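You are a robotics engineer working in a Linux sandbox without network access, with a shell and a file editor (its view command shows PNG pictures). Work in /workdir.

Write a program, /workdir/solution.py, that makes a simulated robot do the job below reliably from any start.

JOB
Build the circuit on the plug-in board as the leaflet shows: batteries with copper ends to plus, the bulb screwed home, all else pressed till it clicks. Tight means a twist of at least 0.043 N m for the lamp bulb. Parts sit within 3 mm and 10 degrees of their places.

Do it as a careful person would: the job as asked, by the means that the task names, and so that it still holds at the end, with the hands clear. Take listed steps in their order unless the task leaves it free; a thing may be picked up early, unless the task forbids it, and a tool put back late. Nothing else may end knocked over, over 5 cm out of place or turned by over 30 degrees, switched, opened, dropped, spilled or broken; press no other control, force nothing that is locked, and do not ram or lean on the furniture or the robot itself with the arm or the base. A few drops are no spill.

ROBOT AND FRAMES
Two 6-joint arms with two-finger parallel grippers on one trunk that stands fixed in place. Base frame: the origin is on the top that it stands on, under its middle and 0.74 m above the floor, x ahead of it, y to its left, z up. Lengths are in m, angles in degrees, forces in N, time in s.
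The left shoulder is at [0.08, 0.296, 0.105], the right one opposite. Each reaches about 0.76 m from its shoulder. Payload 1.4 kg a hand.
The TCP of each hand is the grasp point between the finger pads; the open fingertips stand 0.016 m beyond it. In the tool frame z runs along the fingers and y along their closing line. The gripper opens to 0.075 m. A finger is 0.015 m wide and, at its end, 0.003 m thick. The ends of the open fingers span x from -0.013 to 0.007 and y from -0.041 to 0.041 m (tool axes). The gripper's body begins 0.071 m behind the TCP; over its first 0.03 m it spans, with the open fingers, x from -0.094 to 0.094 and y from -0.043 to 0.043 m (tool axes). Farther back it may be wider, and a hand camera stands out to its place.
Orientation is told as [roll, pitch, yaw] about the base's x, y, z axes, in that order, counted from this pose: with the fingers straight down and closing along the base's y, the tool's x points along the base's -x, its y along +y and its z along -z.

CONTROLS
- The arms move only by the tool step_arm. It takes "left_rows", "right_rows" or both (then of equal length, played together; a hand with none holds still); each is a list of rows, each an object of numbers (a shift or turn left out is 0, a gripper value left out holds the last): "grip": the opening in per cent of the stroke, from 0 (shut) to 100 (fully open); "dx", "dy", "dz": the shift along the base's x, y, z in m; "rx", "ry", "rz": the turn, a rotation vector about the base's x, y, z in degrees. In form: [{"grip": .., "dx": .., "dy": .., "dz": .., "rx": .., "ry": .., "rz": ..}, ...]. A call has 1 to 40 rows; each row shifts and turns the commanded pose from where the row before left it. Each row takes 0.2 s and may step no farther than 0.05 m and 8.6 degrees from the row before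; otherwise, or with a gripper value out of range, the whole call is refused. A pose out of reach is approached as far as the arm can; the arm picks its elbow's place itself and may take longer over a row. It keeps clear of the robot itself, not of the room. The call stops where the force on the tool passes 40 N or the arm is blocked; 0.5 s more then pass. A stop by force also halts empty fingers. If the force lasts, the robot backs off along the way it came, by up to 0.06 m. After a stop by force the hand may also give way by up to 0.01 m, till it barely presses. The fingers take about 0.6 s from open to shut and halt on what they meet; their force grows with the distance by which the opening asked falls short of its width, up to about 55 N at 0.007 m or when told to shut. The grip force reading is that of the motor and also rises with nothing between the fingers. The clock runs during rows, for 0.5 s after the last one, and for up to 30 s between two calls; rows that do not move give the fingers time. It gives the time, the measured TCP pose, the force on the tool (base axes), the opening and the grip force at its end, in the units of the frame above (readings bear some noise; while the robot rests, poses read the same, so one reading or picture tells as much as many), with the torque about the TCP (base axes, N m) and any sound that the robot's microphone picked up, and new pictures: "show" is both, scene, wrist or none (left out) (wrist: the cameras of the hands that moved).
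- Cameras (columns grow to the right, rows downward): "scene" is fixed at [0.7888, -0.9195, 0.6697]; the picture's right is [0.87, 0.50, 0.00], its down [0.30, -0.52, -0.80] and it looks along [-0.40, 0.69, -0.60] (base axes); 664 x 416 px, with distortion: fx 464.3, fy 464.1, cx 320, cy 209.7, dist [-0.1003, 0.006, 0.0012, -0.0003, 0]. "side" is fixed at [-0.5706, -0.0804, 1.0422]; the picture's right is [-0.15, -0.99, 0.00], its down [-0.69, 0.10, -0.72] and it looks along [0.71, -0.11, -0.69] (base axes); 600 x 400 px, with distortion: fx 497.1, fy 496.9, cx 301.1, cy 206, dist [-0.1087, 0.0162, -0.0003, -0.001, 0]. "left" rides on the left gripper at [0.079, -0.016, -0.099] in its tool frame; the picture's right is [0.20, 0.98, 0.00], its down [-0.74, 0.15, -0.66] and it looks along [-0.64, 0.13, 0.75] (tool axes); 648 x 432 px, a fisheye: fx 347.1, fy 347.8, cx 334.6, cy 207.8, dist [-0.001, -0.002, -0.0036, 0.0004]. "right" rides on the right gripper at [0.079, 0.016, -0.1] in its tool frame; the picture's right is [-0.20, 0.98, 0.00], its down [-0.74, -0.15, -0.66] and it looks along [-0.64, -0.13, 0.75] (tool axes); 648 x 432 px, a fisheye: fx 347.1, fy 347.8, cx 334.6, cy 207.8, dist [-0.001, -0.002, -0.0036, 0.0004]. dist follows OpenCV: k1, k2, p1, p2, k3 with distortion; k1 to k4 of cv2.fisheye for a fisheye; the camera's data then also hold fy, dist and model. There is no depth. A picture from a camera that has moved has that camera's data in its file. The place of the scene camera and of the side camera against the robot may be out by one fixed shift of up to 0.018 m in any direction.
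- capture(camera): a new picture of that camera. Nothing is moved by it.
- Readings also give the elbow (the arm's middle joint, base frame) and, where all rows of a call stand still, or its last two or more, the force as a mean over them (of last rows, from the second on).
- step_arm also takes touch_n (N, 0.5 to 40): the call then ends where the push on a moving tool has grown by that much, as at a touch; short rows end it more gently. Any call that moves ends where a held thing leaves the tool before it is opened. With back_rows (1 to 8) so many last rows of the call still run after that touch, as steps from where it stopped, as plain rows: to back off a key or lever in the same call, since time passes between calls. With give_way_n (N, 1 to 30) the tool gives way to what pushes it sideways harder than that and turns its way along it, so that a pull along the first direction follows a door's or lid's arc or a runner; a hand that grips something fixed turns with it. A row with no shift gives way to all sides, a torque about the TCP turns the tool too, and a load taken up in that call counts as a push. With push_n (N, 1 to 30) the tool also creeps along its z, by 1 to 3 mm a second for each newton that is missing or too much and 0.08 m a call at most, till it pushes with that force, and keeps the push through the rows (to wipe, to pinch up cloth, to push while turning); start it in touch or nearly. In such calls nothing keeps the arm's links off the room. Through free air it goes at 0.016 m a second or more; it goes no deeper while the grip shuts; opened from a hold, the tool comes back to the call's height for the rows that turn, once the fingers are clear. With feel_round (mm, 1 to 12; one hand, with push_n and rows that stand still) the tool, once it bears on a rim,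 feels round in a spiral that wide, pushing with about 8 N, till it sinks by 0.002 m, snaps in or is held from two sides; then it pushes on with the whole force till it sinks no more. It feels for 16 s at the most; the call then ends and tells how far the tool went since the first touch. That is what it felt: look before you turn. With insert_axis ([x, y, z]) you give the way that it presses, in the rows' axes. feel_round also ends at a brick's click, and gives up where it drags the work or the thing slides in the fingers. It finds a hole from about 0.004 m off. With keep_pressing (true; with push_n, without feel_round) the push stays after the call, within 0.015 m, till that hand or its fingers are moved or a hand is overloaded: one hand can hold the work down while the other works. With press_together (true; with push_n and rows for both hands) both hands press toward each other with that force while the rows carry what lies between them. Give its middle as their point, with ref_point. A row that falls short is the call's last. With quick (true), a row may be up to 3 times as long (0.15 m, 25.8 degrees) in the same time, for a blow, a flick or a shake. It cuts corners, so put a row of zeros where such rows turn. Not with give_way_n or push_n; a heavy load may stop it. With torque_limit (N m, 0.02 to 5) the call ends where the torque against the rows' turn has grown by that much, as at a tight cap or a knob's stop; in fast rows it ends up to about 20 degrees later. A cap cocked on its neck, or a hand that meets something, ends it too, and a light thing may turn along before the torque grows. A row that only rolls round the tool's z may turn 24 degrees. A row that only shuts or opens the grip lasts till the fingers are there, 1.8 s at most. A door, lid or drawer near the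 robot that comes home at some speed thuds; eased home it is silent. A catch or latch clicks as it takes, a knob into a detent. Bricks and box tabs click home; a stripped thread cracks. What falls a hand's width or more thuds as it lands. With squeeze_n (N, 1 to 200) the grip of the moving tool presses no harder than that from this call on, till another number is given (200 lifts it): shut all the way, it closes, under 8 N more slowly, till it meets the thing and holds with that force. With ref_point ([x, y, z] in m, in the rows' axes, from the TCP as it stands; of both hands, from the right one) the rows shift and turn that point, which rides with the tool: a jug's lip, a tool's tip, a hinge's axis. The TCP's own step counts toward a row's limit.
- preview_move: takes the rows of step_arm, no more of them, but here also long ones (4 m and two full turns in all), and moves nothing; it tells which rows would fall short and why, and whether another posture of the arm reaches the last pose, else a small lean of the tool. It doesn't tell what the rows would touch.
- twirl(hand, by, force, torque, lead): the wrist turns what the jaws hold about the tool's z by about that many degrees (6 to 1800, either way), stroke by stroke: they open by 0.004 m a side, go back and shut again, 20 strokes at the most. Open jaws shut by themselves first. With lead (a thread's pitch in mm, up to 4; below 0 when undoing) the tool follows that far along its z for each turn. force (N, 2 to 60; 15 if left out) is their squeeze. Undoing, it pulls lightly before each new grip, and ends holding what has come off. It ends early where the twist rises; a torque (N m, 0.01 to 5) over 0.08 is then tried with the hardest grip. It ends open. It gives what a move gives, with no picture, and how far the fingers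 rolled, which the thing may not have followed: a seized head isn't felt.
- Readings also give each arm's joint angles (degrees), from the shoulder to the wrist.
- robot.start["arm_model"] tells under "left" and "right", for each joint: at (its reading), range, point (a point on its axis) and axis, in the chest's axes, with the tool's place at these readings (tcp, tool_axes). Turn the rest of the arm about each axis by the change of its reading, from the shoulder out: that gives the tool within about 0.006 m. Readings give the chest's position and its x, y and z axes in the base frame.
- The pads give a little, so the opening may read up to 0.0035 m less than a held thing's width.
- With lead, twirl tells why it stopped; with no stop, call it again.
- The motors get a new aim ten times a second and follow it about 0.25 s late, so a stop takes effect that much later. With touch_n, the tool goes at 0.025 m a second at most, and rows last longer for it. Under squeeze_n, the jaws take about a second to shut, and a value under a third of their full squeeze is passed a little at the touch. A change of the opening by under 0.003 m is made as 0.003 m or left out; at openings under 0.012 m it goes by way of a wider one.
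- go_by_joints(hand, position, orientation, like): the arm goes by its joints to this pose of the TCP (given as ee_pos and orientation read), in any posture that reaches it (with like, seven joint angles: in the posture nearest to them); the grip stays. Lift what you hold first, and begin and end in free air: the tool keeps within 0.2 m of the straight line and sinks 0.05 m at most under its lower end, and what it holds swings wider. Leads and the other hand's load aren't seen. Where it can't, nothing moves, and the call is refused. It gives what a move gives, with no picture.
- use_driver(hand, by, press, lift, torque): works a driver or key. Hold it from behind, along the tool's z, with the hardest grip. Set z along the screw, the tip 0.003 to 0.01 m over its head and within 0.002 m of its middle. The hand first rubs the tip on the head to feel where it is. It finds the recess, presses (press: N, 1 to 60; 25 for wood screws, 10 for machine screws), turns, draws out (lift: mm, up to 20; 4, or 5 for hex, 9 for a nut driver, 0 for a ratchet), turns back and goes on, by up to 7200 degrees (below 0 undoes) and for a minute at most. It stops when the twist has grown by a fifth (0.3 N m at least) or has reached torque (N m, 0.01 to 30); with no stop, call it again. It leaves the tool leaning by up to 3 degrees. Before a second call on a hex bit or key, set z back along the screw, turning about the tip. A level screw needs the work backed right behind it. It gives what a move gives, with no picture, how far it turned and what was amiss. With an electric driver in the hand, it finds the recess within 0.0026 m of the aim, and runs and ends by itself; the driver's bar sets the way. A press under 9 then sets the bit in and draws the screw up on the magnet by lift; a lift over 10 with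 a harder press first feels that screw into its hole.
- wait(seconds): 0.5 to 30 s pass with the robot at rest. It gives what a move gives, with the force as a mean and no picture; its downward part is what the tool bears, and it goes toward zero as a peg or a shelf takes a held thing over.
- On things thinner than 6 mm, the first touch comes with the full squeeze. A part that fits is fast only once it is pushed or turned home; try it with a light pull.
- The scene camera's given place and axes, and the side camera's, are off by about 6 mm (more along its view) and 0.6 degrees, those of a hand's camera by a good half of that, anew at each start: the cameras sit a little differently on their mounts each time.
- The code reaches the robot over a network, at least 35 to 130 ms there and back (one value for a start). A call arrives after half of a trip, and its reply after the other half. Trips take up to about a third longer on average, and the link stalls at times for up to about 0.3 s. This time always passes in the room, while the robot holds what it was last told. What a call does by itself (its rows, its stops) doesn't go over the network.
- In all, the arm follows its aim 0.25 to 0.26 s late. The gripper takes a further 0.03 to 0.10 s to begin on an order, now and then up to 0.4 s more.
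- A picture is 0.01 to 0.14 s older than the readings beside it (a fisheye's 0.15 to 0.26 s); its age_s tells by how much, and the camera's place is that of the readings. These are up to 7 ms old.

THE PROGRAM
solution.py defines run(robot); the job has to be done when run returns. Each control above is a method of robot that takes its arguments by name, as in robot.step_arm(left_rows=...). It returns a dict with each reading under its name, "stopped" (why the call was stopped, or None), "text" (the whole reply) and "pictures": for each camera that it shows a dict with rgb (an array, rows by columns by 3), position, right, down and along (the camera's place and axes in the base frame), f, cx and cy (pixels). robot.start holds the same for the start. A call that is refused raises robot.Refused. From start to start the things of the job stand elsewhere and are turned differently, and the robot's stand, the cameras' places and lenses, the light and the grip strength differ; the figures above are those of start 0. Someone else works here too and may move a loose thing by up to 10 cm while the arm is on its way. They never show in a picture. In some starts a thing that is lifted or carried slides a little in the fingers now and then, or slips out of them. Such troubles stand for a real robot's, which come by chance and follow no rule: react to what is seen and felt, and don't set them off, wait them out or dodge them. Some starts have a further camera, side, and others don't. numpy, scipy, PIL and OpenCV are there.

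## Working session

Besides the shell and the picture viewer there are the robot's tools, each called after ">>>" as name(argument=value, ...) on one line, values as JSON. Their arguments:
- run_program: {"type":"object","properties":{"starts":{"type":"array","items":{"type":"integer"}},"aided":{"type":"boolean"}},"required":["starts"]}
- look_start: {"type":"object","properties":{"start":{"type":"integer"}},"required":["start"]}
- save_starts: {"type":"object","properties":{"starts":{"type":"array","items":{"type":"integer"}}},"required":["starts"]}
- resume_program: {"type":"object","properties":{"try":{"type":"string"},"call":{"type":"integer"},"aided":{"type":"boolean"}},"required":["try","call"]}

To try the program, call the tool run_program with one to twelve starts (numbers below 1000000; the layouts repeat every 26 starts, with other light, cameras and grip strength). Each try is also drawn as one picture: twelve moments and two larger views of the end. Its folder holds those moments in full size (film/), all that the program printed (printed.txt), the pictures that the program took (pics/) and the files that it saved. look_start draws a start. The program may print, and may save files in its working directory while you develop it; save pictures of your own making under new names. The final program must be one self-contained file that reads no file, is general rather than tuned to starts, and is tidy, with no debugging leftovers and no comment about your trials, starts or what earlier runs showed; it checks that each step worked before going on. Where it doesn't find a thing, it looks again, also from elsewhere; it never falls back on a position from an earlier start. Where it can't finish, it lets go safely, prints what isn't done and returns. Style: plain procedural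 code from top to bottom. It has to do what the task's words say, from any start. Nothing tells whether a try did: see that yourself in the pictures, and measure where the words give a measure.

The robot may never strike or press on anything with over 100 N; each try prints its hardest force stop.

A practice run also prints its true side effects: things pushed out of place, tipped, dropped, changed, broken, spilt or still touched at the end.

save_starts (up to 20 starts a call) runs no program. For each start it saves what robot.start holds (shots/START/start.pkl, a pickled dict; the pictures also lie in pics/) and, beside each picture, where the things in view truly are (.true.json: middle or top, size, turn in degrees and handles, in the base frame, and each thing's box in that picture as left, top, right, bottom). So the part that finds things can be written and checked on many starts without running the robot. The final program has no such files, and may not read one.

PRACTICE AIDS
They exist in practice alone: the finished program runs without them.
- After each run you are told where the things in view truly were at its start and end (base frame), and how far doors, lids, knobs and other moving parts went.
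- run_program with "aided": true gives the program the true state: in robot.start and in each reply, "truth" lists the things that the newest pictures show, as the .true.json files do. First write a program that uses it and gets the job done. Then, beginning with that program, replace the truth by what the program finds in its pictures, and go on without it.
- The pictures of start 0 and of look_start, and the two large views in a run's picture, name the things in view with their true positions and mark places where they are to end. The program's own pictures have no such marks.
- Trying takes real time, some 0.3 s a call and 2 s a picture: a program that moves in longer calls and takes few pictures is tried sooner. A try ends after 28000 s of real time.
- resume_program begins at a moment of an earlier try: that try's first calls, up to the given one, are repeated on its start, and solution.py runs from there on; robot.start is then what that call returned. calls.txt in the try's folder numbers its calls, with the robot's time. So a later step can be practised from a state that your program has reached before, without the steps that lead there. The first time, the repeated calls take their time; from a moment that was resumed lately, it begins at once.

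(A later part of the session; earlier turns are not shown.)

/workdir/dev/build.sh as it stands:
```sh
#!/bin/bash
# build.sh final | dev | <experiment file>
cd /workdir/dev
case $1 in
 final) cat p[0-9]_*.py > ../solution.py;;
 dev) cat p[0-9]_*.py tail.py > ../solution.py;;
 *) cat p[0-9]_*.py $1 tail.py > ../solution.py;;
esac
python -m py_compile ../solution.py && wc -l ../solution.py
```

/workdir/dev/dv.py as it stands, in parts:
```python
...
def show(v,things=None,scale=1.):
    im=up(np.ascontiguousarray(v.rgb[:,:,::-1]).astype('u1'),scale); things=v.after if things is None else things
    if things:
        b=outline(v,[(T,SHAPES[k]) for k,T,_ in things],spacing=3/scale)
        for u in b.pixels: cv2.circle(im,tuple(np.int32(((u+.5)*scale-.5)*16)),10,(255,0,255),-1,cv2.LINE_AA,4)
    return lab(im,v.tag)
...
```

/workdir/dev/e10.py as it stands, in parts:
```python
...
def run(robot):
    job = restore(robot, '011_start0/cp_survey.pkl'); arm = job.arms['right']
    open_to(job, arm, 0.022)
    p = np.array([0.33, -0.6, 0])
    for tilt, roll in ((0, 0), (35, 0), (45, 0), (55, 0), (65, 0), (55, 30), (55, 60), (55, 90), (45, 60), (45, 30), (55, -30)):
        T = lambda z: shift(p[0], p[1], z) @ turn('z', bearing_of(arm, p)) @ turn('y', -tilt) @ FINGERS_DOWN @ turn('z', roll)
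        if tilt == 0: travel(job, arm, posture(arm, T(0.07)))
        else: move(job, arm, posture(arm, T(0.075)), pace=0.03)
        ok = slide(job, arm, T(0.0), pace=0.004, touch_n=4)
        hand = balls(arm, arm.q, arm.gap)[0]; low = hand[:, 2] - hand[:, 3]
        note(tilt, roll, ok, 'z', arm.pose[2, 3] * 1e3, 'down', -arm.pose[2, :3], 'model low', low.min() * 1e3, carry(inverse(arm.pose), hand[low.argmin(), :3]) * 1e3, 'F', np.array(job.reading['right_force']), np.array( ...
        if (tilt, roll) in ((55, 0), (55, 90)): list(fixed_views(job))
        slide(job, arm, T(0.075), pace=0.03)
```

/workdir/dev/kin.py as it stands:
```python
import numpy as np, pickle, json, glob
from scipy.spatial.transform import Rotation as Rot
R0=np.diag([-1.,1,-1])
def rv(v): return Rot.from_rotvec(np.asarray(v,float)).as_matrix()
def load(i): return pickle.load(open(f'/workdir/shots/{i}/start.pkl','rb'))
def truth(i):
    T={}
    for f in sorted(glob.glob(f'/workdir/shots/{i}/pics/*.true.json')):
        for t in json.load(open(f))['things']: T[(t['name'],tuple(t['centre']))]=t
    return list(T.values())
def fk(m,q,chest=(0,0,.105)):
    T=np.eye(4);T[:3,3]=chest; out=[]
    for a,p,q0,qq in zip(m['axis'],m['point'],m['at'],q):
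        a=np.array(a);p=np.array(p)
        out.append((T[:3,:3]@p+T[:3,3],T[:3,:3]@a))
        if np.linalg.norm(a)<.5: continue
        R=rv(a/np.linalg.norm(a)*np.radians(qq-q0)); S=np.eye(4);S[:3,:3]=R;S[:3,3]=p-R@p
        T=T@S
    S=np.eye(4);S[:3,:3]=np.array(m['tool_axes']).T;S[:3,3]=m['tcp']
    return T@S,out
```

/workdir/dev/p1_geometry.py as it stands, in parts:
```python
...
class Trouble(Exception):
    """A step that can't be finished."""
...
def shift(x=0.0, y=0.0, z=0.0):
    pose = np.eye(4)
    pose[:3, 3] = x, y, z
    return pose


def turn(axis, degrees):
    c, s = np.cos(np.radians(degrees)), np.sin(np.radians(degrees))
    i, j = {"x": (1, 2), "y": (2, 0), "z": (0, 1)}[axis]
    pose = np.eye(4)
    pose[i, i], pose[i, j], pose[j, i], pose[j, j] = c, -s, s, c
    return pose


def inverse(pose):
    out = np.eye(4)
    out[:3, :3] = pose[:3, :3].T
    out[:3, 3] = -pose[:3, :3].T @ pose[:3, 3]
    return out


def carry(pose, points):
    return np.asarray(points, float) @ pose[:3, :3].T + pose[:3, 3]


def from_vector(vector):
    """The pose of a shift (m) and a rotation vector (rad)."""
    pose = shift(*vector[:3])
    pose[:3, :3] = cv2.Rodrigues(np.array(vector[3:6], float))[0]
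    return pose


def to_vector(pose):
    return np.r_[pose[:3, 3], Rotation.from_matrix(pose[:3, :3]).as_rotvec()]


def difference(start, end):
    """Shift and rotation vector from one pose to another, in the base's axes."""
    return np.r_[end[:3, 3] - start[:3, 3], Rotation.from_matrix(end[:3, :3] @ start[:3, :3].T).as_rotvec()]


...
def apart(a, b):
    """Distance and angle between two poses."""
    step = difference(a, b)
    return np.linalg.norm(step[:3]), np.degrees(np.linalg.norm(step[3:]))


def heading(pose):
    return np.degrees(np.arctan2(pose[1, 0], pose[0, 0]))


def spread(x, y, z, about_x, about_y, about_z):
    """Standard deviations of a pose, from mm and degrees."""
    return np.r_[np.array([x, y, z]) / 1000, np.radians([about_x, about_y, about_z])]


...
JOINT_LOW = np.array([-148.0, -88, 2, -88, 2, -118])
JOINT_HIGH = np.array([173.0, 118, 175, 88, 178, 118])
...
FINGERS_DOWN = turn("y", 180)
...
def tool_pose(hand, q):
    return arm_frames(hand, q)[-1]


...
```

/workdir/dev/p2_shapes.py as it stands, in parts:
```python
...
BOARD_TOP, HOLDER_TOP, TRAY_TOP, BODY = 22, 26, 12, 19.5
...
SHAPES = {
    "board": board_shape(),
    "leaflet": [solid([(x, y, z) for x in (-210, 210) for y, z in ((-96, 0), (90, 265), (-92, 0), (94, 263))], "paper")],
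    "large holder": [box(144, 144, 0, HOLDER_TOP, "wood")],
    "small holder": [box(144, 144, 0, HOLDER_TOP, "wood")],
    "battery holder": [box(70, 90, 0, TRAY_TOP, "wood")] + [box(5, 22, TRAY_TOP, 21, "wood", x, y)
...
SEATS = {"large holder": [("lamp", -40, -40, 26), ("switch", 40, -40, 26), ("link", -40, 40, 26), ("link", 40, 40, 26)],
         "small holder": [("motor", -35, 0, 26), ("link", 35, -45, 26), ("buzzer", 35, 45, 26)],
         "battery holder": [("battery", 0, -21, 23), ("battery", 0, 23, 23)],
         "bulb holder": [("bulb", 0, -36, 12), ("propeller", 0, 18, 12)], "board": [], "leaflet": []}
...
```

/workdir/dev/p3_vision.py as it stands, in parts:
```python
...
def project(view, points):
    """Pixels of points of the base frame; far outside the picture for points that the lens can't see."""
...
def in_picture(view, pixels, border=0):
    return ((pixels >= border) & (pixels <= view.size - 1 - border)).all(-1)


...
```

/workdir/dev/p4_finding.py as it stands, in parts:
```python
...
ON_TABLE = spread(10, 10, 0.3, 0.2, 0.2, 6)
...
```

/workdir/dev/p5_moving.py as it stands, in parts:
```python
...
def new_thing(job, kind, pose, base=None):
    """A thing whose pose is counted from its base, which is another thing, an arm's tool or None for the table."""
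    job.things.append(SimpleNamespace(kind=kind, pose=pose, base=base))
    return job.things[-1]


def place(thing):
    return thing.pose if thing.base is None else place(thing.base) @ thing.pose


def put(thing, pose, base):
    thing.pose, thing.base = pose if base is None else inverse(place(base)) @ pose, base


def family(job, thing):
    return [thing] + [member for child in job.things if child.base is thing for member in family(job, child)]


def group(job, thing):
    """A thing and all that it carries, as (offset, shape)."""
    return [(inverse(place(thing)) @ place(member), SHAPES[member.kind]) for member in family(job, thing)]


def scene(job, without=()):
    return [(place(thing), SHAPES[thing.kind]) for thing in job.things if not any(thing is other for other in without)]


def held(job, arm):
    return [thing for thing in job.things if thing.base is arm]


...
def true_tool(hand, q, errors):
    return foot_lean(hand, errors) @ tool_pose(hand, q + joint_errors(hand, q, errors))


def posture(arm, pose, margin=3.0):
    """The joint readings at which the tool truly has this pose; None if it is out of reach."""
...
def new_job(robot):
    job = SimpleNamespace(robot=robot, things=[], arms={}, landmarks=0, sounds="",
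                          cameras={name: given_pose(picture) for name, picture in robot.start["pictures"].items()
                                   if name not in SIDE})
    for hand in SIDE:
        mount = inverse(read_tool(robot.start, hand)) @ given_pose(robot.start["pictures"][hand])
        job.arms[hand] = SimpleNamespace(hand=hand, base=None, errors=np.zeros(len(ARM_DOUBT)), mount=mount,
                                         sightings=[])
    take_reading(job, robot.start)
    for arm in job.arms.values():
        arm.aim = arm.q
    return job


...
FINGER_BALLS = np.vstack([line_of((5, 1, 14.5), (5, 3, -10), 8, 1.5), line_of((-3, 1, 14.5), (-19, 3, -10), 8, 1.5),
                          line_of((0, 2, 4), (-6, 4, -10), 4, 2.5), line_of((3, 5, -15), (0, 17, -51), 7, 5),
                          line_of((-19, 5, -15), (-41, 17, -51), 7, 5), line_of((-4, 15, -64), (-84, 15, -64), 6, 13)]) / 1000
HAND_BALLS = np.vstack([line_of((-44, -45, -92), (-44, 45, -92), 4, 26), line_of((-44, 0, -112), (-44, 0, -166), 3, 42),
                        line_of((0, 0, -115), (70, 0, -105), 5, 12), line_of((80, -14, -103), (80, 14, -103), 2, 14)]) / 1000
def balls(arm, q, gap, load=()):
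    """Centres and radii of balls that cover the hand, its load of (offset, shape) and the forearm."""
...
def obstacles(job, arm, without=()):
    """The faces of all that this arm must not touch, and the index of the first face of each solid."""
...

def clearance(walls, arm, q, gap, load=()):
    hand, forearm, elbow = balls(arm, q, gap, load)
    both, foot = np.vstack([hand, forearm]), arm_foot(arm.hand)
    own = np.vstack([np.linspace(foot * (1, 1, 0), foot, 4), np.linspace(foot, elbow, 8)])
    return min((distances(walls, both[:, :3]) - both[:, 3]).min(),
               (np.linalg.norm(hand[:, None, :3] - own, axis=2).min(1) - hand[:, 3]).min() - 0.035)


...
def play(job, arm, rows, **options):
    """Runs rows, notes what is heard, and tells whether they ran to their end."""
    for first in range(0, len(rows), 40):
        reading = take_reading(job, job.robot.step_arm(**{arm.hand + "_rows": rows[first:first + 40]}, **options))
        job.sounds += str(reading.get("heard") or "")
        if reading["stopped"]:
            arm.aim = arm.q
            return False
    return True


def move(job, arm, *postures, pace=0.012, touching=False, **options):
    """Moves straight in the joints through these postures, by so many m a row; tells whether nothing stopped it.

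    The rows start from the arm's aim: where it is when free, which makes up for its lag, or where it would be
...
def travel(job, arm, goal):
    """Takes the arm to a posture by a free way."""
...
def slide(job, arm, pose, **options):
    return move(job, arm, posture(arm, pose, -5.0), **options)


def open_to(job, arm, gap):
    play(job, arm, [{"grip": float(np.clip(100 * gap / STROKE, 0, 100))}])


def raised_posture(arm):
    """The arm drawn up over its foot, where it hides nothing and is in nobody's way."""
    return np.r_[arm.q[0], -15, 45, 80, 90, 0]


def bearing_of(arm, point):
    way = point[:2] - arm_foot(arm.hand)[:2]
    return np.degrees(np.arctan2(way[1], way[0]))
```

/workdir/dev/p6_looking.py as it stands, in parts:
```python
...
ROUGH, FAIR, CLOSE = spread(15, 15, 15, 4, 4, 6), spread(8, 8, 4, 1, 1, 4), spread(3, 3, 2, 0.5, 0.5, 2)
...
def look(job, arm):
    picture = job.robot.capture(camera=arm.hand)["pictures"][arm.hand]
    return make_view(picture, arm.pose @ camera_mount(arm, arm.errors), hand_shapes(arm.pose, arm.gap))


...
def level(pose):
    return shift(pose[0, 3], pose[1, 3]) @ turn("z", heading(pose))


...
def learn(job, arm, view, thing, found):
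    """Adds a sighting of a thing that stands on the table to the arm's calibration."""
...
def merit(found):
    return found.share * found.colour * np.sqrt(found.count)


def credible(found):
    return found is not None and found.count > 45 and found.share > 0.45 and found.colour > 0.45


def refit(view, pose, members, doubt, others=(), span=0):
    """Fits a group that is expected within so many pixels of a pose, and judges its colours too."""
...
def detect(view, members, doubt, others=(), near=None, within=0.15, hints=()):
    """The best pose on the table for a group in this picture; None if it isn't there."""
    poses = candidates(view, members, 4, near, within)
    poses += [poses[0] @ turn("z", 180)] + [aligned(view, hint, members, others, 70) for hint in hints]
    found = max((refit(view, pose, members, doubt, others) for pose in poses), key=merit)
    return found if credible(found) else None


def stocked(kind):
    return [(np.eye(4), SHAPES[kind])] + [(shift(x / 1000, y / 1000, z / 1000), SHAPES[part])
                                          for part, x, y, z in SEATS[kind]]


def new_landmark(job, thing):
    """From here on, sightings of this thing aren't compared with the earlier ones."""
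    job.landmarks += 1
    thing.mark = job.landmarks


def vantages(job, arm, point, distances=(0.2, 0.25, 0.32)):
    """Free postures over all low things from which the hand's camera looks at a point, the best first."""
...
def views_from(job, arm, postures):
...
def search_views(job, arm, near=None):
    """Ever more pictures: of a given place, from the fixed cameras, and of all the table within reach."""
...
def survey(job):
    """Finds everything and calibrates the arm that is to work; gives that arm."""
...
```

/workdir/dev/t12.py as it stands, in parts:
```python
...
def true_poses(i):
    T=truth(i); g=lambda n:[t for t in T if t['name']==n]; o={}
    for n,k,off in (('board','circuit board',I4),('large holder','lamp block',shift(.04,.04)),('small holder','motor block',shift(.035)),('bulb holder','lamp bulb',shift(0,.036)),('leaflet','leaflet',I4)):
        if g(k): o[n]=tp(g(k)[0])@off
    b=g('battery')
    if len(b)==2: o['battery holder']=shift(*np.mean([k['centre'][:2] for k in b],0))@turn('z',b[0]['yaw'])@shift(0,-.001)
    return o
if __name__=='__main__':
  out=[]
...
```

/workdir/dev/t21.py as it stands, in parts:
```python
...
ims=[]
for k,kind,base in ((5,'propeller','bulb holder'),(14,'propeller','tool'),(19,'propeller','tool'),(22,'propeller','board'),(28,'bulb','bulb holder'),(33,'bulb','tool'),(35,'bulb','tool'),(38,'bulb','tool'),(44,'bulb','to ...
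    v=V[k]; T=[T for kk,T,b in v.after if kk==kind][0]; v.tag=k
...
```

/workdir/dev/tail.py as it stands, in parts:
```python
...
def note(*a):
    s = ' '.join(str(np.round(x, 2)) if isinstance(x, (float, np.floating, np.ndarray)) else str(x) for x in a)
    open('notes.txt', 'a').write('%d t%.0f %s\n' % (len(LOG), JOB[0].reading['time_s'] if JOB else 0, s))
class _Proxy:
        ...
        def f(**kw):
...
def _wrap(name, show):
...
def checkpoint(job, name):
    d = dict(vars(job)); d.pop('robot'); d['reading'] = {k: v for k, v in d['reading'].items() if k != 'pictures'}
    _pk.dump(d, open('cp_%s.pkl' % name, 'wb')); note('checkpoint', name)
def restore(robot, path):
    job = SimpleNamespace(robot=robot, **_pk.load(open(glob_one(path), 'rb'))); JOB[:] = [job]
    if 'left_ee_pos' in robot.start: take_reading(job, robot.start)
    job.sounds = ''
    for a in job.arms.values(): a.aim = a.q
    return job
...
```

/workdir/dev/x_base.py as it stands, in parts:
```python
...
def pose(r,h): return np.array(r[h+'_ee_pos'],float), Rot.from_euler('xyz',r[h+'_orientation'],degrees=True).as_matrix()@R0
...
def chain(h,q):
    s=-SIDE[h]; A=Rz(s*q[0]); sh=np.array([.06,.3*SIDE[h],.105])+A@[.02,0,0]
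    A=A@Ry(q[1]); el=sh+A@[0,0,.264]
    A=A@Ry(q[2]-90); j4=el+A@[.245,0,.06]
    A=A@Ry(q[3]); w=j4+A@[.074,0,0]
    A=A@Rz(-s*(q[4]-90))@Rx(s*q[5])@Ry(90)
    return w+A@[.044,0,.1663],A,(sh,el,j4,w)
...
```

```bash
cd /workdir/dev && cp -r . ../dev_bak_ctx7 && python - <<'EOF'
import re
s=open('p5_moving.py').read()
s=s.replace('''    job.things.append(SimpleNamespace(kind=kind, pose=pose, base=base))
    return job.things[-1]
''','''    job.things.append(SimpleNamespace(kind=kind, pose=pose, base=base, sure=False, home=False, failed=[]))
    return job.things[-1]


def forget(job, thing):
    job.things = [other for other in job.things if other is not thing]


def lose(job, part, reason):
    """Notes that a part has to be looked for, and gives the trouble to raise."""
    job.lost.append((part.kind, place(part)[:3, 3]))
    forget(job, part)
    return Trouble(f"the {part.kind} {reason}")
''')
s=s.replace('''things=[], arms={}, landmarks=0, sounds="",''','''things=[], lost=[], arms={}, landmarks=0, sounds="",''')
s=s.replace('''def clearance(walls, arm, q, gap, load=()):
    hand, forearm, elbow = balls(arm, q, gap, load)
''','''def clearance(walls, arm, q, gap, load=(), grace=0.0):
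    """The room between the arm and all else; the fingertips count as so much smaller as the grace."""
    hand, forearm, elbow = balls(arm, q, gap, load)
    hand[FINGERTIPS, 3] -= grace
''')
s=s.replace('''HAND_BALLS = np''','''FINGERTIPS = np.flatnonzero(np.tile(FINGER_BALLS[:, 2], 2) > 0)
HAND_BALLS = np''')
s=s.replace('''        if reading["stopped"]:
            arm.aim = arm.q
            return False
    return True
''','''        if reading["stopped"]:
            arm.aim = arm.q
        for part in held(job, arm):
            if arm.gap < 0.006:
                raise lose(job, part, "slipped out")
        if reading["stopped"]:
            return False
    return True
''')
open('p5_moving.py','w').write(s)
EOF
cat > p7_gripping.py <<'EOF'


# ---------------------------------------------------------------- choosing a grip

BLOCKS = ("switch", "lamp", "motor", "buzzer", "link")
PAD = 0.007  # the middle of the pads' touch lies so far beyond the TCP
BRUSH = 0.004  # open fingertips may be aimed so far into the top that a part lies on
LEAD_IN = np.array([0.5, 0, 0, 0, 0.7, 0.7])  # joints that hardly turn come from one side, which takes up their play


def grips(kind):
    """Ways to hold a part.

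    Each has the tool's pose in the part's frame, a skew that the closing fingers take out, the width held, the opening
    to come with and a cost.
    """
    tilts, skews = range(-140, 141, 5), [0]
    if kind in BLOCKS:
        spots = [(shift(z=0.0125) @ turn("z", yaw), 0.022, 0.038, 0) for yaw in (0, 180)]
        spots += [(shift(z=0.0125) @ turn("z", yaw), 0.05, 0.064, 25) for yaw in (90, 270)]
    elif kind == "battery":
        tilts, skews = range(-60, 61, 5), (0, -7, 7, -14, 14)
        spots = [(shift(x) @ turn("x", roll) @ turn("z", yaw) @ shift(z=0.004), 0.0135, 0.024, 1500 * abs(x))
                 for x in (0, -0.005, 0.005) for roll in range(-60, 61, 5) for yaw in (0, 180)]
    else:
        height, width = (0.027, 0.02) if kind == "bulb" else (0.0185, 0.0145)
        spots = [(shift(z=height) @ turn("z", yaw), width, width + 0.016, 0) for yaw in range(0, 360, 15)]
    tools = [turn("y", tilt) @ FINGERS_DOWN @ shift(z=-PAD) for tilt in tilts]
    return [SimpleNamespace(tool=spot @ tool, skew=skew, width=width, opening=opening, cost=cost + extra)
            for skew, extra in ((turn("z", angle), abs(angle)) for angle in skews)
            for spot, width, opening, cost in spots for tool in tools]


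def likenesses(kind, pose):
    """All the poses in which a part is the same as in this one."""
    if kind in BLOCKS:
        return [pose, pose @ turn("z", 180)]
    return [pose @ turn("x" if kind == "battery" else "z", angle) for angle in range(0, 360, 10)]


def slant(tool):
    return np.degrees(np.arccos(np.clip(-tool[2, 2], -1, 1)))


def short_of(arm, tool, way, share):
    """The posture so many times the way back from a pose."""
    q = posture(arm, shift(*(way * share)) @ tool, -2.0)
    return None if q is None else q + LEAD_IN * share


def approach(walls, arm, tool, opening, lift):
    """The way by which the open fingers best come to a pose that the tool can be lifted from, and its cost."""
    q, best = posture(arm, tool), None
    if q is None or posture(arm, shift(z=lift) @ tool) is None:
        return None
    room = clearance(walls, arm, q, opening, grace=BRUSH)
    for back in (-tool[:3, 2], tool[:3, :3] @ (tool[2, :3] * (1, 0, 1))) if room > 0.0005 else ():
        way = back * 0.03 / max(back[2], 0.5 * np.linalg.norm(back))
        postures = np.array([q] + [p for share in (0.3, 0.7, 1.4) if (p := short_of(arm, tool, way, share)) is not None])
        if len(postures) == 4:
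            least = min(room, *(clearance(walls, arm, p, opening, grace=BRUSH) for p in postures[1:]))
            margin = np.minimum(postures - JOINT_LOW, JOINT_HIGH - postures).min()
            cost = slant(tool) + 2 * max(0, 6 - margin) + 5000 * max(0, 0.006 - least) + abs(q[5]) / 30
            if least > 0.0005 and (best is None or cost < best.cost - 1):
                best = SimpleNamespace(way=way, cost=cost)
    return best


def plan_setting(walls, arm, tool, opening, goals, limit=100):
    """Of several poses for a part that is held with the tool at this pose in its frame, the least awkward."""
    best = None
    for goal in sorted(goals, key=lambda goal: slant(goal @ tool)):
        if slant(goal @ tool) > min(65, limit if best is None else best.cost):
            break
        setting = approach(walls, arm, goal @ tool, opening, 0.035)
        if setting and setting.cost < (limit if best is None else best.cost):
            best, setting.goal = setting, goal
    return best


def plan_grip(job, arm, part, goals=()):
    """The least awkward grip with which a part can be taken and set down at one of these poses; None if there's none."""
    put(part, max(likenesses(part.kind, place(part)), key=lambda pose: round(pose[2, 2], 3)), part.base)
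    walls, start, best = obstacles(job, arm, [part]), place(part), None
    for least, grip in sorted(((slant(start @ grip.skew @ grip.tool) + grip.cost, grip) for grip in grips(part.kind)),
                              key=lambda pair: pair[0]):
        if least > (100 if best is None else best.cost):
            break
        tool = start @ grip.skew @ grip.tool
        if any(distance < 0.004 and angle < 9 for distance, angle in (apart(tool, other) for other in part.failed)):
            continue
        taking = approach(walls, arm, tool, grip.opening, 0.012)
        spare = 0 if taking is None else (200 if best is None else best.cost) - grip.cost - taking.cost
        if spare > 0 and goals:
            setting = plan_setting(walls, arm, grip.tool, grip.opening, goals, 2 * spare)
            spare = 0 if setting is None else spare - setting.cost / 2
        if spare > 0:
            grip.way, grip.cost = taking.way, (200 if best is None else best.cost) - spare
            best = grip
    return best
EOF
cat > t19.py <<'EOF'
from t12 import *
class R: pass
def fake(i):
    r=R(); r.start=load(i); job=new_job(r); TP=true_poses(i); job.board=new_thing(job,'board',TP['board'])
    arm=job.arms['left' if TP['board'][1,3]>0 else 'right']
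    for a in job.arms.values(): a.q=raised_posture(a); a.pose=tool_pose(a.hand,a.q)
    new_thing(job,'leaflet',TP['leaflet'] if 'leaflet' in TP else TP['board']@shift(0,.26))
    for k in SEATS:
        if SEATS[k]:
            h=new_thing(job,k,TP[k])
            for (o,_),(p,*_) in zip(stocked(k)[1:],SEATS[k]): new_thing(job,p,o,h)
    return job,arm
G=[('battery',-12,69,33.4),('battery',-74,69,33.4),('switch',68,69,22),('lamp',48,23,22),('link',-48,23,22),('link',48,-23,22),('motor',-48,-23,22),('buzzer',48,-69,22),('link',-48,-69,22),('bulb',48,23,48),('propeller',-48,-23,69)]
if __name__=='__main__':
  for i in range(int(sys.argv[1]),26,2):
    job,arm=fake(i); s='%2d'%i; t0=time.time()
    for k,*g in G:
        g=job.board.pose@shift(*np.array(g)/1e3); goals=likenesses(k,g)
        o=[(b,p) for p in job.things if p.kind==k and not p.home and (b:=plan_grip(job,arm,p,goals))]
        if not o: s+=' %s NONE '%k[:3]; continue
        b,p=min(o,key=lambda x:x[0].cost); w=obstacles(job,arm,[p]); st=plan_setting(w,arm,b.tool,b.opening,goals,200)
        s+=' %s %2.0f/%2.0f%s'%(k[:3],slant(place(p)@b.skew@b.tool),slant(st.goal@b.tool),'L' if b.width>.04 else ' ')
        if k=='battery': s+='s%3.0f c%3.0f'%(heading(b.skew),b.cost)
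        put(p,st.goal,job.board); p.home=True
    print(s,'%.0fs'%(time.time()-t0),flush=True)
EOF
(timeout 570 python t19.py 0 > /tmp/a0 2>&1 & timeout 570 python t19.py 1 > /tmp/a1 2>&1; wait; cat /tmp/a0 /tmp/a1 | sort -n)
```

```text
 0 bat 33/30 s  0 c 55 bat 25/15 s-14 c 63 swi 15/15  lam  5/ 5  lin  0/ 0  lin 15/15  mot  0/ 0  buz  0/ 0  lin 30/30  bul  0/ 0  pro  0/ 0  11s
 1 bat 51/50 s  0 c 95 bat 56/55 s  0 c101 swi 10/10  lam  0/ 0  lin  0/ 0  lin 10/10  mot  0/ 0  buz  0/ 0  lin 20/20  bul  0/ 0  pro  0/ 0  11s
 2 bat 57/45 s -7 c115 bat NONE  swi 15/15  lam  5/ 5  lin  0/ 0  lin 15/15  mot  0/ 0  buz  0/ 0  lin 30/30  bul  0/ 0  pro  0/ 0  8s
 3 bat 42/35 s  0 c 75 bat 45/30 s -7 c 91 swi 15/15  lam  5/ 5  lin  0/ 0  lin 10/10  mot  0/ 0  buz  0/ 0  lin 25/25  bul  0/ 0  pro  0/ 0  12s
 4 bat 46/45 s -7 c 80 bat 41/41 s 14 c 98 swi 10/10  lam  0/ 0  lin  0/ 0  lin  5/ 5  mot  0/ 0  buz  0/ 0  lin 20/20  bul  5/ 5  pro  0/ 0  12s
 5 bat 51/40 s -7 c102 bat 48/45 s-14 c108 swi 25/25  lam 10/10  lin  0/ 0  lin 10/10  mot  5/ 5  buz  0/ 0  lin 25/25  bul  0/ 0  pro  0/ 0  10s
 6 bat 47/45 s  0 c 93 bat 52/45 s  0 c 96 swi 10/10  lam  0/ 0  lin  0/ 0  lin  5/ 5  mot  0/ 0  buz  0/ 0  lin 20/20  bul  0/ 0  pro  0/ 0  13s
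 7 bat 40/40 s  0 c 61 bat 41/40 s  0 c 64 swi  5/ 5  lam  0/ 0  lin  0/ 0  lin  0/ 0  mot  0/ 0  buz  0/ 0  lin 15/15  bul  0/ 0  pro  0/ 0  9s
 8 bat 22/20 s  0 c 34 bat 27/25 s  0 c 42 swi 10/10  lam  0/ 0  lin  0/ 0  lin  5/ 5  mot  0/ 0  buz  0/ 0  lin 20/20  bul  0/ 0  pro  0/ 0  4s
 9 bat 50/50 s  0 c 83 bat 52/45 s  0 c 94 swi 15/15  lam  5/ 5  lin  0/ 0  lin 10/10  mot  0/ 0  buz  0/ 0  lin 25/25  bul  0/ 0  pro  0/ 0  12s
10 bat 31/10 s  0 c 54 bat 41/10 s  0 c 70 swi 10/10  lam  0/ 0  lin  0/ 0  lin  5/ 5  mot  0/ 0  buz  0/ 0  lin 20/20  bul  0/ 0  pro 15/15  9s
11 bat 52/45 s  0 c 94 bat 47/16 s -7 c 96 swi 10/10  lam  0/ 0  lin  0/ 0  lin 10/10  mot  0/ 0  buz  0/ 0  lin 25/25  bul  5/ 5  pro  0/ 0  11s
12 bat 36/30 s  0 c 61 bat 42/35 s  0 c 75 swi 20/20  lam  5/ 5  lin  0/ 0  lin 10/10  mot  0/ 0  buz  0/ 0  lin 25/25  bul  0/ 0  pro  0/ 0  10s
13 bat  0/ 0 s  0 c  5 bat  0/ 0 s  0 c  7 swi 20/20  lam  0/ 0  lin  0/ 0  lin  0/ 0  mot  5/ 5  buz  0/ 0  lin  0/ 0L bul 25/25  pro 30/30  2s
14 bat  5/ 5 s  0 c 10 bat 10/ 0 s  0 c 13 swi  0/ 0  lam  0/ 0  lin  0/ 0  lin  0/ 0  mot  0/ 0  buz  0/ 0  lin  0/ 0  bul  0/ 0  pro  0/ 0  4s
15 bat 36/30 s  0 c 61 bat 41/30 s  0 c 76 swi 15/15  lam  0/ 0  lin  0/ 0  lin  5/ 5  mot  0/ 0  buz  0/ 0  lin 15/15  bul  0/ 0  pro  0/ 0  11s
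16 bat  0/ 0 s  0 c  4 bat  0/ 0 s  0 c  4 swi  0/ 0  lam  0/ 0  lin  0/ 0  lin  0/ 0  mot 25/25  buz 15/15  lin 10/10  bul 45/45  pro 45/45  2s
17 bat 50/50 s  0 c 82 bat 54/40 s -7 c107 swi 10/10  lam  0/ 0  lin  0/ 0  lin  5/ 5  mot  0/ 0  buz  0/ 0  lin 15/15  bul  0/ 0  pro  0/ 0  13s
18 bat 45/ 5 s  0 c 73 bat 56/11 s  0 c 93 swi 10/10  lam  0/ 0  lin  0/ 0  lin  5/ 5  mot  0/ 0  buz  0/ 0  lin 15/15  bul  0/ 0  pro  0/ 0  12s
19 bat  5/ 5 s  0 c  9 bat  5/ 5 s  0 c  9 swi 30/30  lam 15/15  lin  0/ 0  lin 30/30  mot  0/ 0  buz  0/ 0  lin 45/45  bul  0/ 0  pro  0/ 0  2s
20 bat 52/45 s  0 c 93 bat 57/45 s  0 c105 swi 15/15  lam  0/ 0  lin  0/ 0  lin  5/ 5  mot  0/ 0  buz  0/ 0  lin 20/20  bul  0/ 0  pro  0/ 0  10s
21 bat 33/30 s  0 c 54 bat 38/35 s  0 c 61 swi 15/15  lam  5/ 5  lin  0/ 0  lin 10/10  mot 15/15  buz  0/ 0  lin 25/25  bul  0/ 0  pro  0/ 0  8s
22 bat  0/ 0 s  0 c  2 bat 10/10 s  0 c 21 swi  0/ 0  lam  0/ 0  lin  0/ 0  lin  0/ 0  mot 20/20  buz 10/10  lin  5/ 5  bul 45/45  pro 40/40  2s
23 bat 25/21 s  0 c 40 bat 31/30 s  0 c 49 swi 10/10  lam  0/ 0  lin  0/ 0  lin  5/ 5  mot  0/ 0  buz  0/ 0  lin 20/20  bul  0/ 0  pro  0/ 0  6s
24 bat 54/40 s-14 c122 bat NONE  swi 20/20  lam  5/ 5  lin  0/ 0  lin 15/15  mot  0/ 0  buz  0/ 0  lin 30/30  bul  0/ 0  pro  0/ 0  9s
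25 bat 38/30 s  0 c 69 bat 35/ 7 s-14 c 76 swi 15/15  lam  0/ 0  lin  0/ 0  lin 10/10  mot  0/ 0  buz  0/ 0  lin 25/25  bul  0/ 0  pro  0/ 0  13s
```

```bash
cd /workdir/dev && python - <<'EOF'
s=open('p6_looking.py').read()
s+='''

# ---------------------------------------------------------------- keeping track of things

KEY_COLOURS = {"battery": ["teal"], "switch": ["red"], "lamp": ["yellow"], "motor": ["blue"], "buzzer": ["green"],
               "link": ["black"], "bulb": ["glass", "steel"], "propeller": ["orange"]}


def root(thing):
    return thing if thing.base is None else root(thing.base)


def plain(found):
    return credible(found) and found.share > 0.65


def follow(job, view, thing):
    """Corrects the pose of the board or a holder from a picture; gives the fit, or None if the thing isn't seen."""
    members, others = group(job, thing), scene(job, family(job, thing))
    found = refit(view, thing.pose, members, CLOSE, others)
    if not plain(found):
        found = max(found, refit(view, thing.pose, members, FAIR, others, span=40), key=merit)
    if not plain(found):
        moved = detect(view, members, FAIR, others, near=thing.pose[:3, 3])
        if moved and merit(moved) > 1.15 * merit(found) and apart(moved.pose, thing.pose)[1] < 80:
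            found = moved
    if not credible(found):
        return None
    thing.pose = found.pose
    return found


def refit_part(job, view, part, frame, doubt, span=0):
    """Fits a part with a doubt that is told in the axes of another frame."""
    offset = inverse(frame) @ place(part)
    found = refit(view, frame, [(offset, SHAPES[part.kind])], doubt, scene(job, [part]), span)
    found.pose = found.pose @ offset
    return found


def inspect(job, arm, thing):
    """Makes sure of where the board or a holder stands, from close by."""
    for view in chain(views_from(job, arm, vantages(job, arm, thing.pose[:3, 3])[:1]),
                      search_views(job, arm, thing.pose[:3, 3])):
        if not view.fisheye:
            found = detect(view, group(job, thing), ON_TABLE, near=thing.pose[:3, 3], within=0.2)
            postures = vantages(job, arm, found.pose[:3, 3])[:1] if found else []
            thing.pose = level(found.pose) if found else thing.pose
            view = next(views_from(job, arm, postures), None)
        if view and (found := follow(job, view, thing)):
            new_landmark(job, thing)
            learn(job, arm, view, thing, found)
            thing.sure = True
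            for other in job.things:
                if other.kind in SEATS and other is not thing and in_picture(view, project(view, other.pose[:3, 3]), 40):
                    found = refit(view, other.pose, group(job, other), FAIR, scene(job, family(job, other)), span=20)
                    other.pose = found.pose if plain(found) else other.pose
            return
    raise Trouble(f"the {thing.kind} can't be found")
'''
open('p6_looking.py','w').write(s)
EOF
cat > p8_handling.py <<'EOF'


# ---------------------------------------------------------------- taking a part and setting it down

FIRM, SLIPPED = spread(0.7, 1, 0.7, 0.1, 0.15, 0.1), spread(5, 1.5, 5, 0.3, 12, 0.3)
LYING = spread(4, 4, 2, 3, 3, 6)
RIM = {"battery": 0.013, "bulb": 0.010, "propeller": 0.009, **dict.fromkeys(BLOCKS, 0.012)}  # first touch over the seat
SQUEEZE = {"bulb": 12}
HOVER = np.array([0, 0, 0.018])


def keep_in_sight(job, view, thing):
    """Follows the board or a holder; a move that is more than a correction calls for a new plan."""
    before = thing.pose
    if not follow(job, view, thing):
        thing.sure = False
        raise Trouble(f"the {thing.kind} isn't where it was")
    distance, angle = apart(before, thing.pose)
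    if distance > 0.012 or angle > 8:
        raise Trouble(f"the {thing.kind} has moved")


def watch(job, arm, part):
    """Corrects the pose of a part that the hand is about to take."""
    view = look(job, arm)
    if part.base is not None:
        keep_in_sight(job, view, root(part))
    seated = part.base is not None and part.base is not job.board and part.kind != "battery"
    found = refit_part(job, view, part, shift(*place(part)[:3, 3]), CLOSE if seated else LYING)
    if found.count > 25 and found.share < 0.3 or found.count > 60 and found.colour < 0.15:
        raise lose(job, part, "isn't where it was")
    if not seated and found.share > 0.45:
        put(part, found.pose, part.base)


def take(job, arm, part, grip):
    """Closes the fingers on a part."""
    def spot():
        return place(part) @ grip.skew @ grip.tool

    open_to(job, arm, grip.opening)
    travel(job, arm, short_of(arm, spot(), grip.way, 1.4))
    watch(job, arm, part)
    move(job, arm, short_of(arm, spot(), grip.way, 0.7))
    watch(job, arm, part)
    move(job, arm, short_of(arm, spot(), grip.way, 0.35), short_of(arm, spot(), grip.way, 0))
    if apart(spot(), arm.pose)[0] > 0.002:
        slide(job, arm, spot())
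    if apart(spot(), arm.pose)[0] < 0.006:
        play(job, arm, [{"grip": 0}, {}], squeeze_n=SQUEEZE.get(part.kind, 200))
    if abs(arm.gap - grip.width + 0.001) > 0.003:
        part.failed.append(spot())
        part.sure = root(part).sure = False
        let_go(job, arm, grip.opening, grip.way)
        raise Trouble(f"the {part.kind} couldn't be gripped")
    miss = to_vector(inverse(spot()) @ arm.pose) * (1, 0, 1, 0, 1, 0)
    part.pose, part.base, part.grip, arm.aim = inverse(grip.tool @ from_vector(miss)), arm, grip, arm.q


def let_go(job, arm, opening, way, base=None):
    """Opens the fingers and draws them back; what they held rests on the base from now on."""
    for part in held(job, arm):
        put(part, place(part), base)
    open_to(job, arm, opening)
    arm.aim = arm.q
    postures = [q for share in (0.4, 0.8, 1.2) if (q := posture(arm, shift(*(way * share)) @ arm.pose, -2.0)) is not None]
    move(job, arm, *postures or [arm.q - (0, 4, 0, 0, 0, 0)])


def lift(job, arm):
    postures = [q for height in (0.012, 0.024, 0.036) if (q := posture(arm, shift(z=height) @ arm.pose, -2.0)) is not None]
    last = postures[-1] if postures else arm.q
    move(job, arm, *postures, last - (0, 3 - len(postures), 0, 0, 0, 0))


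def see_in_hand(job, arm, view, part):
    """The pose of the held part; one that has slid in the fingers calls for a new plan."""
    pad = arm.pose @ shift(z=PAD)
    firm, slipped = (refit_part(job, view, part, pad, doubt) for doubt in (FIRM, SLIPPED))
    if firm.share < 0.5:
        known = part.pose
        for angle in range(-45, 46, 15):
            part.pose = shift(z=PAD) @ turn("y", angle) @ shift(z=-PAD) @ known
            slipped = max(slipped, refit_part(job, view, part, pad, SLIPPED, span=30), key=merit)
        part.pose = known
    distance, angle = apart(place(part), slipped.pose)
    if (distance > 0.004 or angle > 6) and slipped.share > max(firm.share + 0.1, 0.45):
        put(part, slipped.pose, arm)
        raise Trouble(f"the {part.kind} has slid in the fingers")
    return firm.pose


def height_over(job, seat, pose):
    return (inverse(job.board.pose) @ pose)[2, 3] - seat[2, 3]


def sits_in(job, part, seat):
    """Whether the part has entered its seat, home or not."""
    offset = inverse(job.board.pose @ seat) @ place(part)
    axis = 0 if part.kind == "battery" else 2
    return np.hypot(*offset[:2, 3]) < 0.004 and offset[2, 3] < RIM[part.kind] - 0.003 and offset[axis, axis] > 0.98


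def insert(job, arm, part, goal):
    """Brings the held part over a pose on the board and lowers it till it has entered."""
    rim, in_hand = RIM[part.kind], part.pose

    def entry():
        return job.board.pose @ shift(z=rim) @ goal @ inverse(in_hand)

    def sight():
        view = look(job, arm)
        keep_in_sight(job, view, job.board)
        return view, see_in_hand(job, arm, view, part)

    travel(job, arm, short_of(arm, entry(), HOVER, 1.4))
    in_hand = inverse(arm.pose) @ sight()[1]
    for along in (0, 0, 0.002, -0.002):
        move(job, arm, short_of(arm, entry(), HOVER, 0.55))
        in_hand = inverse(arm.pose) @ sight()[1] @ shift(-along)
        move(job, arm, short_of(arm, entry(), HOVER, 0.25))
        job.sounds = ""
        move(job, arm, short_of(arm, entry(), HOVER, 0), posture(arm, shift(z=-0.009) @ entry(), -2.0), pace=0.004,
             touching=True)
        if height_over(job, goal, arm.pose @ in_hand) < rim - 0.003:
            part.pose = in_hand
            return
        view, seen = sight()
        line = seen[:3, 3] - view.pose[:3, 3]
        if line[2] < -0.4 * np.linalg.norm(line):
            seen = shift(*(line * np.clip((rim - height_over(job, goal, seen)) / line[2], -0.04, 0.04))) @ seen
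        put(part, seen, arm)
        in_hand = part.pose
        move(job, arm, short_of(arm, entry(), HOVER, 1.2))
    raise Trouble(f"the {part.kind} doesn't enter its seat")


# ---------------------------------------------------------------- pressing and screwing home

STIFFNESS = np.array([80, 80, 80, 10, 10, 10])  # of the joints, in N m per rad


def straining(arm, q, force):
    """How far past a posture the joints have to be aimed to press straight down with this force."""
    heights = np.array([carry(tool_pose(arm.hand, q + step), (0, 0, PAD))[2] for step in np.radians(1) * np.eye(7, 6)])
    return np.degrees(force * (heights[6] - heights[:6]) / np.radians(np.radians(1)) / STIFFNESS)


def press_home(job, arm, part, seat):
    """Presses the held part down ever harder till it clicks; tells whether it did."""
    home = posture(arm, shift(z=-height_over(job, seat, place(part))) @ arm.pose, -2.0)
    for force in (14, 22, 29, 35):
        if "snap" in job.sounds or home is None:
            break
        if not move(job, arm, home + straining(arm, home, force), pace=0.02, touching=True):
            break
    slide(job, arm, shift(z=0.001) @ true_tool(arm.hand, arm.q if home is None else home, arm.errors), pace=0.03)
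    return "snap" in job.sounds


def stroke(job, arm, axis, tool, way, sink):
    """Postures that turn the tool round an upright axis as far as it can go, one way (1) or the other (-1)."""
    walls, postures = obstacles(job, arm, [thing for thing in job.things if thing.kind == "bulb"]), []
    for angle in range(0, 240, 7):
        q = posture(arm, axis @ turn("z", way * angle) @ shift(z=-sink * (1 + angle / 800)) @ inverse(axis) @ tool)
        if q is None or angle and (abs(q - postures[-1]).max() > 15 or clearance(walls, arm, q, 0.034) < 0.002):
            break
        postures.append(q)
    return postures


def screw_home(job, arm, bulb, seat):
    """Screws the held bulb in, stroke by stroke, till the fingers slip on it; tells whether it got tight."""
    twists, heights, turned, stuck = [], [], 0, 0
    for _ in range(14):
        axis = job.board.pose @ seat
        upright = slant(arm.pose) < 6
        tool = axis @ shift(z=height_over(job, seat, arm.pose)) @ turn("z", heading(inverse(axis) @ arm.pose) - 180)
        postures = stroke(job, arm, axis, tool @ FINGERS_DOWN if upright else arm.pose, -1, 0.003)
        move(job, arm, *postures, touching=True)
        turned += 7 * len(postures)
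        twists.append(job.reading[arm.hand + "_ft_torque"][2])
        put(bulb, axis @ shift(z=height_over(job, seat, place(bulb))), job.board)
        open_to(job, arm, 0.034)
        grip_height = height_over(job, seat, place(bulb)) + 0.029
        if not upright:
            let_go(job, arm, 0.034, bulb.grip.way)
            tool = axis @ shift(z=grip_height) @ turn("z", bearing_of(arm, axis[:3, 3]) - heading(axis))
            travel(job, arm, posture(arm, shift(z=0.03) @ tool @ turn("z", 90) @ FINGERS_DOWN, 0.0))
            tool = tool @ turn("z", 90)
        else:
            tool = axis @ shift(z=grip_height) @ turn("z", heading(inverse(axis) @ arm.pose) - 170)
        move(job, arm, *stroke(job, arm, axis, tool @ FINGERS_DOWN, 1, 0))
        view = look(job, arm)
        keep_in_sight(job, view, job.board)
        put(bulb, job.board.pose @ seat @ shift(z=heights[-1] if heights else 0.005), job.board)
        found = refit_part(job, view, bulb, place(bulb), spread(0.3, 0.3, 3, 0.1, 0.1, 0.1))
        heights.append(float(np.clip(height_over(job, seat, found.pose), -0.001, 0.008)))
        put(bulb, job.board.pose @ seat @ shift(z=heights[-1]), job.board)
        resists = twists[-1] > min(twists) + 0.06 or len(heights) > 2 and heights[-1] > heights[-3] - 0.0009
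        stuck = stuck + 1 if resists and heights[-1] < 0.0015 else 0
        if stuck >= 2 and turned > 1300:
            return True
        play(job, arm, [{"grip": 0}, {}], squeeze_n=SQUEEZE["bulb"])
        put(bulb, place(bulb), arm)
        arm.aim = arm.q
    return False
EOF
cat > p9_job.py <<'EOF'


# ---------------------------------------------------------------- the job

# The leaflet's steps, each with the part's place on the board and its height over the board's top when home (mm).
STEPS = [("battery", -12, 69, 11.4), ("battery", -74, 69, 11.4), ("switch", 68, 69, 0), ("lamp", 48, 23, 0),
         ("link", -48, 23, 0), ("link", 48, -23, 0), ("motor", -48, -23, 0), ("buzzer", 48, -69, 0), ("link", -48, -69, 0),
         ("bulb", 48, 23, 21), ("propeller", -48, -23, 47)]


def fetch(job, arm, kind, seat):
    """Takes the part of this kind that is easiest to get to its seat."""
    parts = [thing for thing in job.things if thing.kind == kind and not thing.home]
    parts = [part for part in parts if part.base is job.board] or parts
    for stand in [root(part) for part in parts]:
        if not stand.sure and stand.kind in SEATS:
            inspect(job, arm, stand)
    goals = likenesses(kind, job.board.pose @ seat)
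    plans = [(grip, part) for part in parts if (grip := plan_grip(job, arm, part, goals))]
    if not plans:
        raise Trouble(f"no {kind} can be gripped")
    grip, part = min(plans, key=lambda plan: plan[0].cost)
    take(job, arm, part, grip)
    if not sits_in(job, part, seat):
        lift(job, arm)
    return part


def advance(job, arm, kind, seat):
    """Takes a part as far toward its seat as one grip allows; tells whether it is home."""
    part = held(job, arm)[0] if held(job, arm) else fetch(job, arm, kind, seat)
    if not job.board.sure:
        inspect(job, arm, job.board)
    walls, grip = obstacles(job, arm), part.grip
    if not sits_in(job, part, seat):
        setting = plan_setting(walls, arm, inverse(part.pose), grip.opening, likenesses(kind, job.board.pose @ seat), 200)
        if setting is None:
            raise Trouble(f"the {kind} can't be brought to its seat")
        grip.way = setting.way
        insert(job, arm, part, inverse(job.board.pose) @ setting.goal)
    if kind == "bulb":
        part.home = screw_home(job, arm, part, seat)
    elif slant(arm.pose) < 18 or grip.cost < 0:
        part.home = press_home(job, arm, part, seat)
    else:
        slide(job, arm, arm.pose)
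    let_go(job, arm, grip.opening, grip.way, job.board)
    if part.home:
        put(part, job.board.pose @ seat, job.board)
    return part.home


def install(job, arm, kind, seat):
    for _ in range(10):
        try:
            if advance(job, arm, kind, seat):
                return
        except Trouble as trouble:
            print(f"{trouble}; trying again")
    raise Trouble(f"the {kind} isn't home")


def run(robot):
    job = new_job(robot)
    arm = survey(job)
    job.board.sure = True
    for kind, x, y, z in STEPS:
        install(job, arm, kind, shift(x / 1000, y / 1000, (BOARD_TOP + z) / 1000))
    travel(job, arm, raised_posture(arm))
EOF
cat > wraps.py <<'EOF'
def _f(r): return ('None',) if r is None else (r.pose[:3,3]*1e3, heading(r.pose), 'share', r.share, r.count, 'col', r.colour)
def _pre(name, show):
    g = globals(); f = g[name]
    def w(*a, **k):
        ctx = show(*a, **k)
        try: r = f(*a, **k)
        except Trouble as e: note(name, 'Trouble:', e); raise
        s = ctx(r)
        if s is not None: note(name, *s)
        return r
    g[name] = w
def _ob(job, seat, pose):
    d = difference(job.board.pose @ seat, pose); R = job.board.pose[:3, :3].T
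    return np.r_[R @ d[:3], R @ d[3:]] * _U
_wrap('detect', lambda r, view, members, *a, **k: ([n for n in SHAPES if SHAPES[n] is members[0][1]][0], 'wrist' if view.fisheye else 'fixed', *_f(r)))
_wrap('learn', lambda r, job, arm, view, thing, found: (thing.kind, *_f(found), arm.errors[:6]))
_pre('follow', lambda job, view, thing: (lambda r, b=thing.pose: (thing.kind, 'None') if r is None else (thing.kind, to_vector(inverse(b) @ r.pose) * _U, r.share, r.count, r.colour, 'z', r.pose[2, 3] * 1e3)))
_pre('refit_part', lambda job, view, part, frame, doubt, span=0: (lambda r, b=place(part): None if span else (part.kind, 'F' if doubt is FIRM else 'S' if doubt is SLIPPED else '', np.r_[frame[:3,:3].T @ difference(b, r.pose)[:3], frame[:3,:3].T @ difference(b, r.pose)[3:]] * _U, r.share, r.count, r.colour)))
_wrap('plan_grip', lambda r, job, arm, part, *a: (part.kind, None) if r is None else (part.kind, 'slant', slant(place(part) @ r.skew @ r.tool), 'skew', heading(r.skew), 'cost', r.cost, 'w', r.width * 1e3, 'way', r.way * 1e3))
_pre('take', lambda job, arm, part, grip: (lambda r: (part.kind, 'gap', arm.gap * 1e3, 'miss', to_vector(inverse(grip.tool) @ inverse(part.pose)) * _U)))
_pre('insert', lambda job, arm, part, goal: (lambda r: (part.kind, 'slant', slant(arm.pose), _ob(job, goal, place(part)), 'F', np.array(job.reading[arm.hand + '_force']))))
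_pre('press_home', lambda job, arm, part, seat: (lambda r, b=arm.pose: (part.kind, r, _ob(job, seat, place(part))[:3], 'turn', difference(b, arm.pose)[3:] * 57.3, 'F', np.array(job.reading[arm.hand + '_force']))))
_pre('screw_home', lambda job, arm, part, seat: (lambda r: (r,)))
def _mv(job, arm, *p, **k):
    import sys
    who = sys._getframe(2).f_code.co_name
    def after(r):
        if who in ('press_home', 'screw_home') or who == 'insert' and k.get('touching'):
            return (who, 'z', arm.pose[2, 3] * 1e3, 'sl', slant(arm.pose), 'n', len(p), 'F', np.array(job.reading[arm.hand + '_force']), 'T', np.array(job.reading[arm.hand + '_ft_torque']))
    return after
_pre('move', _mv)
def _inst(job, arm, kind, seat):
    job.step = getattr(job, 'step', -1) + 1; checkpoint(job, 'step%d' % job.step); job.step += 0
    return lambda r: (kind, 'DONE')
_pre('install', _inst)
_pre('advance', lambda *a: lambda r: (r,))
EOF
cat > resume.py <<'EOF'


def run(robot):
    """dev: goes on from a checkpoint named in resume.txt; second word = last step"""
    path, *rest = open('/workdir/dev/resume.txt').read().split()
    if path == '-':
        job = new_job(robot); arm = survey(job); job.board.sure = True; first = 0
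    else:
        job = restore(robot, path); arm = max(job.arms.values(), key=lambda a: len(a.sightings)); first = getattr(job, 'step', 0)
        job.lost = getattr(job, 'lost', []); job.board.sure = True
        for t in job.things:
            for k, v in dict(sure=False, home=False, failed=[]).items():
                if not hasattr(t, k): setattr(t, k, v)
    job.step = first - 1
    for kind, x, y, z in STEPS[first:int(rest[0]) + 1]:
        install(job, arm, kind, shift(x / 1000, y / 1000, (BOARD_TOP + z) / 1000))
    job.step += 1; checkpoint(job, 'end')
    travel(job, arm, raised_posture(arm))
EOF
echo "011_start13/cp_survey.pkl 1" > resume.txt; ./build.sh resume.py
```

```text
1570 ../solution.py
```

>>> resume_program(try="011_start13", call=21)

```text
start 13: the program ran to its end; ended at 74 s after 12 calls; force stops 0; side effects: none; picture: runs/018_start13/film.png
truly, at the start (base frame, m): circuit board middle [0.326, 0.236, 0.02], turned -130.0 degrees; battery middle [0.08, -0.106, 0.023], turned -149.0 degrees; battery middle [0.103, -0.144, 0.023], turned -149.0 degrees; switch block middle [0.062, 0.08, 0.035], turned -127.0 degrees; link block middle [0.375, 0.473, 0.03], turned -128.0 degrees; lamp block middle [0.111, 0.143, 0.036], turned -127.0 degrees; motor block middle [0.453, 0.5, 0.048], turned -128.0 degrees; link block middle [0.174, 0.095, 0.03], turned -127.0 degrees; link block middle [0.126, 0.031, 0.03], turned -127.0 degrees; buzzer block middle [0.446, 0.418, 0.035], turned -128.0 degrees; lamp bulb middle [0.526, 0.582, 0.03], turned -114.0 degrees; toy propeller middle [0.574, 0.557, 0.023], turned -114.0 degrees; battery holder middle [0.09, -0.124, 0.011], turned -149.0 degrees; small block holder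 middle [0.432, 0.473, 0.013], turned -128.0 degrees; bulb holder middle [0.559, 0.568, 0.011], turned -114.0 degrees; large block holder middle [0.118, 0.087, 0.013], turned -127.0 degrees
truly, at the end (base frame, m): circuit board middle [0.326, 0.236, 0.02], turned -130.0 degrees; battery middle [0.08, -0.106, 0.023], turned -149.0 degrees; battery middle [0.103, -0.144, 0.023], turned -149.0 degrees; switch block middle [0.062, 0.08, 0.035], turned -127.0 degrees; link block middle [0.375, 0.473, 0.03], turned -128.0 degrees; lamp block middle [0.111, 0.143, 0.036], turned -127.0 degrees; motor block middle [0.453, 0.5, 0.048], turned -128.0 degrees; link block middle [0.174, 0.095, 0.03], turned -127.0 degrees; link block middle [0.126, 0.031, 0.03], turned -127.0 degrees; buzzer block middle [0.446, 0.418, 0.035], turned -128.0 degrees; lamp bulb middle [0.526, 0.582, 0.03], turned -114.0 degrees; toy propeller middle [0.574, 0.557, 0.023], turned -114.0 degrees; battery holder middle [0.09, -0.124, 0.011], turned -149.0 degrees; large block holder middle [0.118, 0.087, 0.013], turned -127.0 degrees
there is no free way; trying again
there is no free way; trying again
there is no free way; trying again
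there is no free way; trying again
there is no free way; trying again
there is no free way; trying again
there is no free way; trying again
there is no free way; trying again
there is no free way; trying again
there is no free way; trying again
Traceback (most recent call last):
  File "solution.py", line 1562, in run
    try: _run(_Proxy(robot))
         ~~~~^^^^^^^^^^^^^^^
  File "solution.py", line 1503, in run
    install(job, arm, kind, shift(x / 1000, y / 1000, (BOARD_TOP + z) / 1000))
    ~~~~~~~^^^^^^^^^^^^^^^^^^^^^^^^^^^^^^^^^^^^^^^^^^^^^^^^^^^^^^^^^^^^^^^^^^^
  File "<string>", line 6, in w
  File "solution.py", line 1478, in install
    raise Trouble(f"the {kind} isn't home")
<run_path>.Trouble: the battery isn't home

calls 13 pics 1 real 32 cpu 13
```

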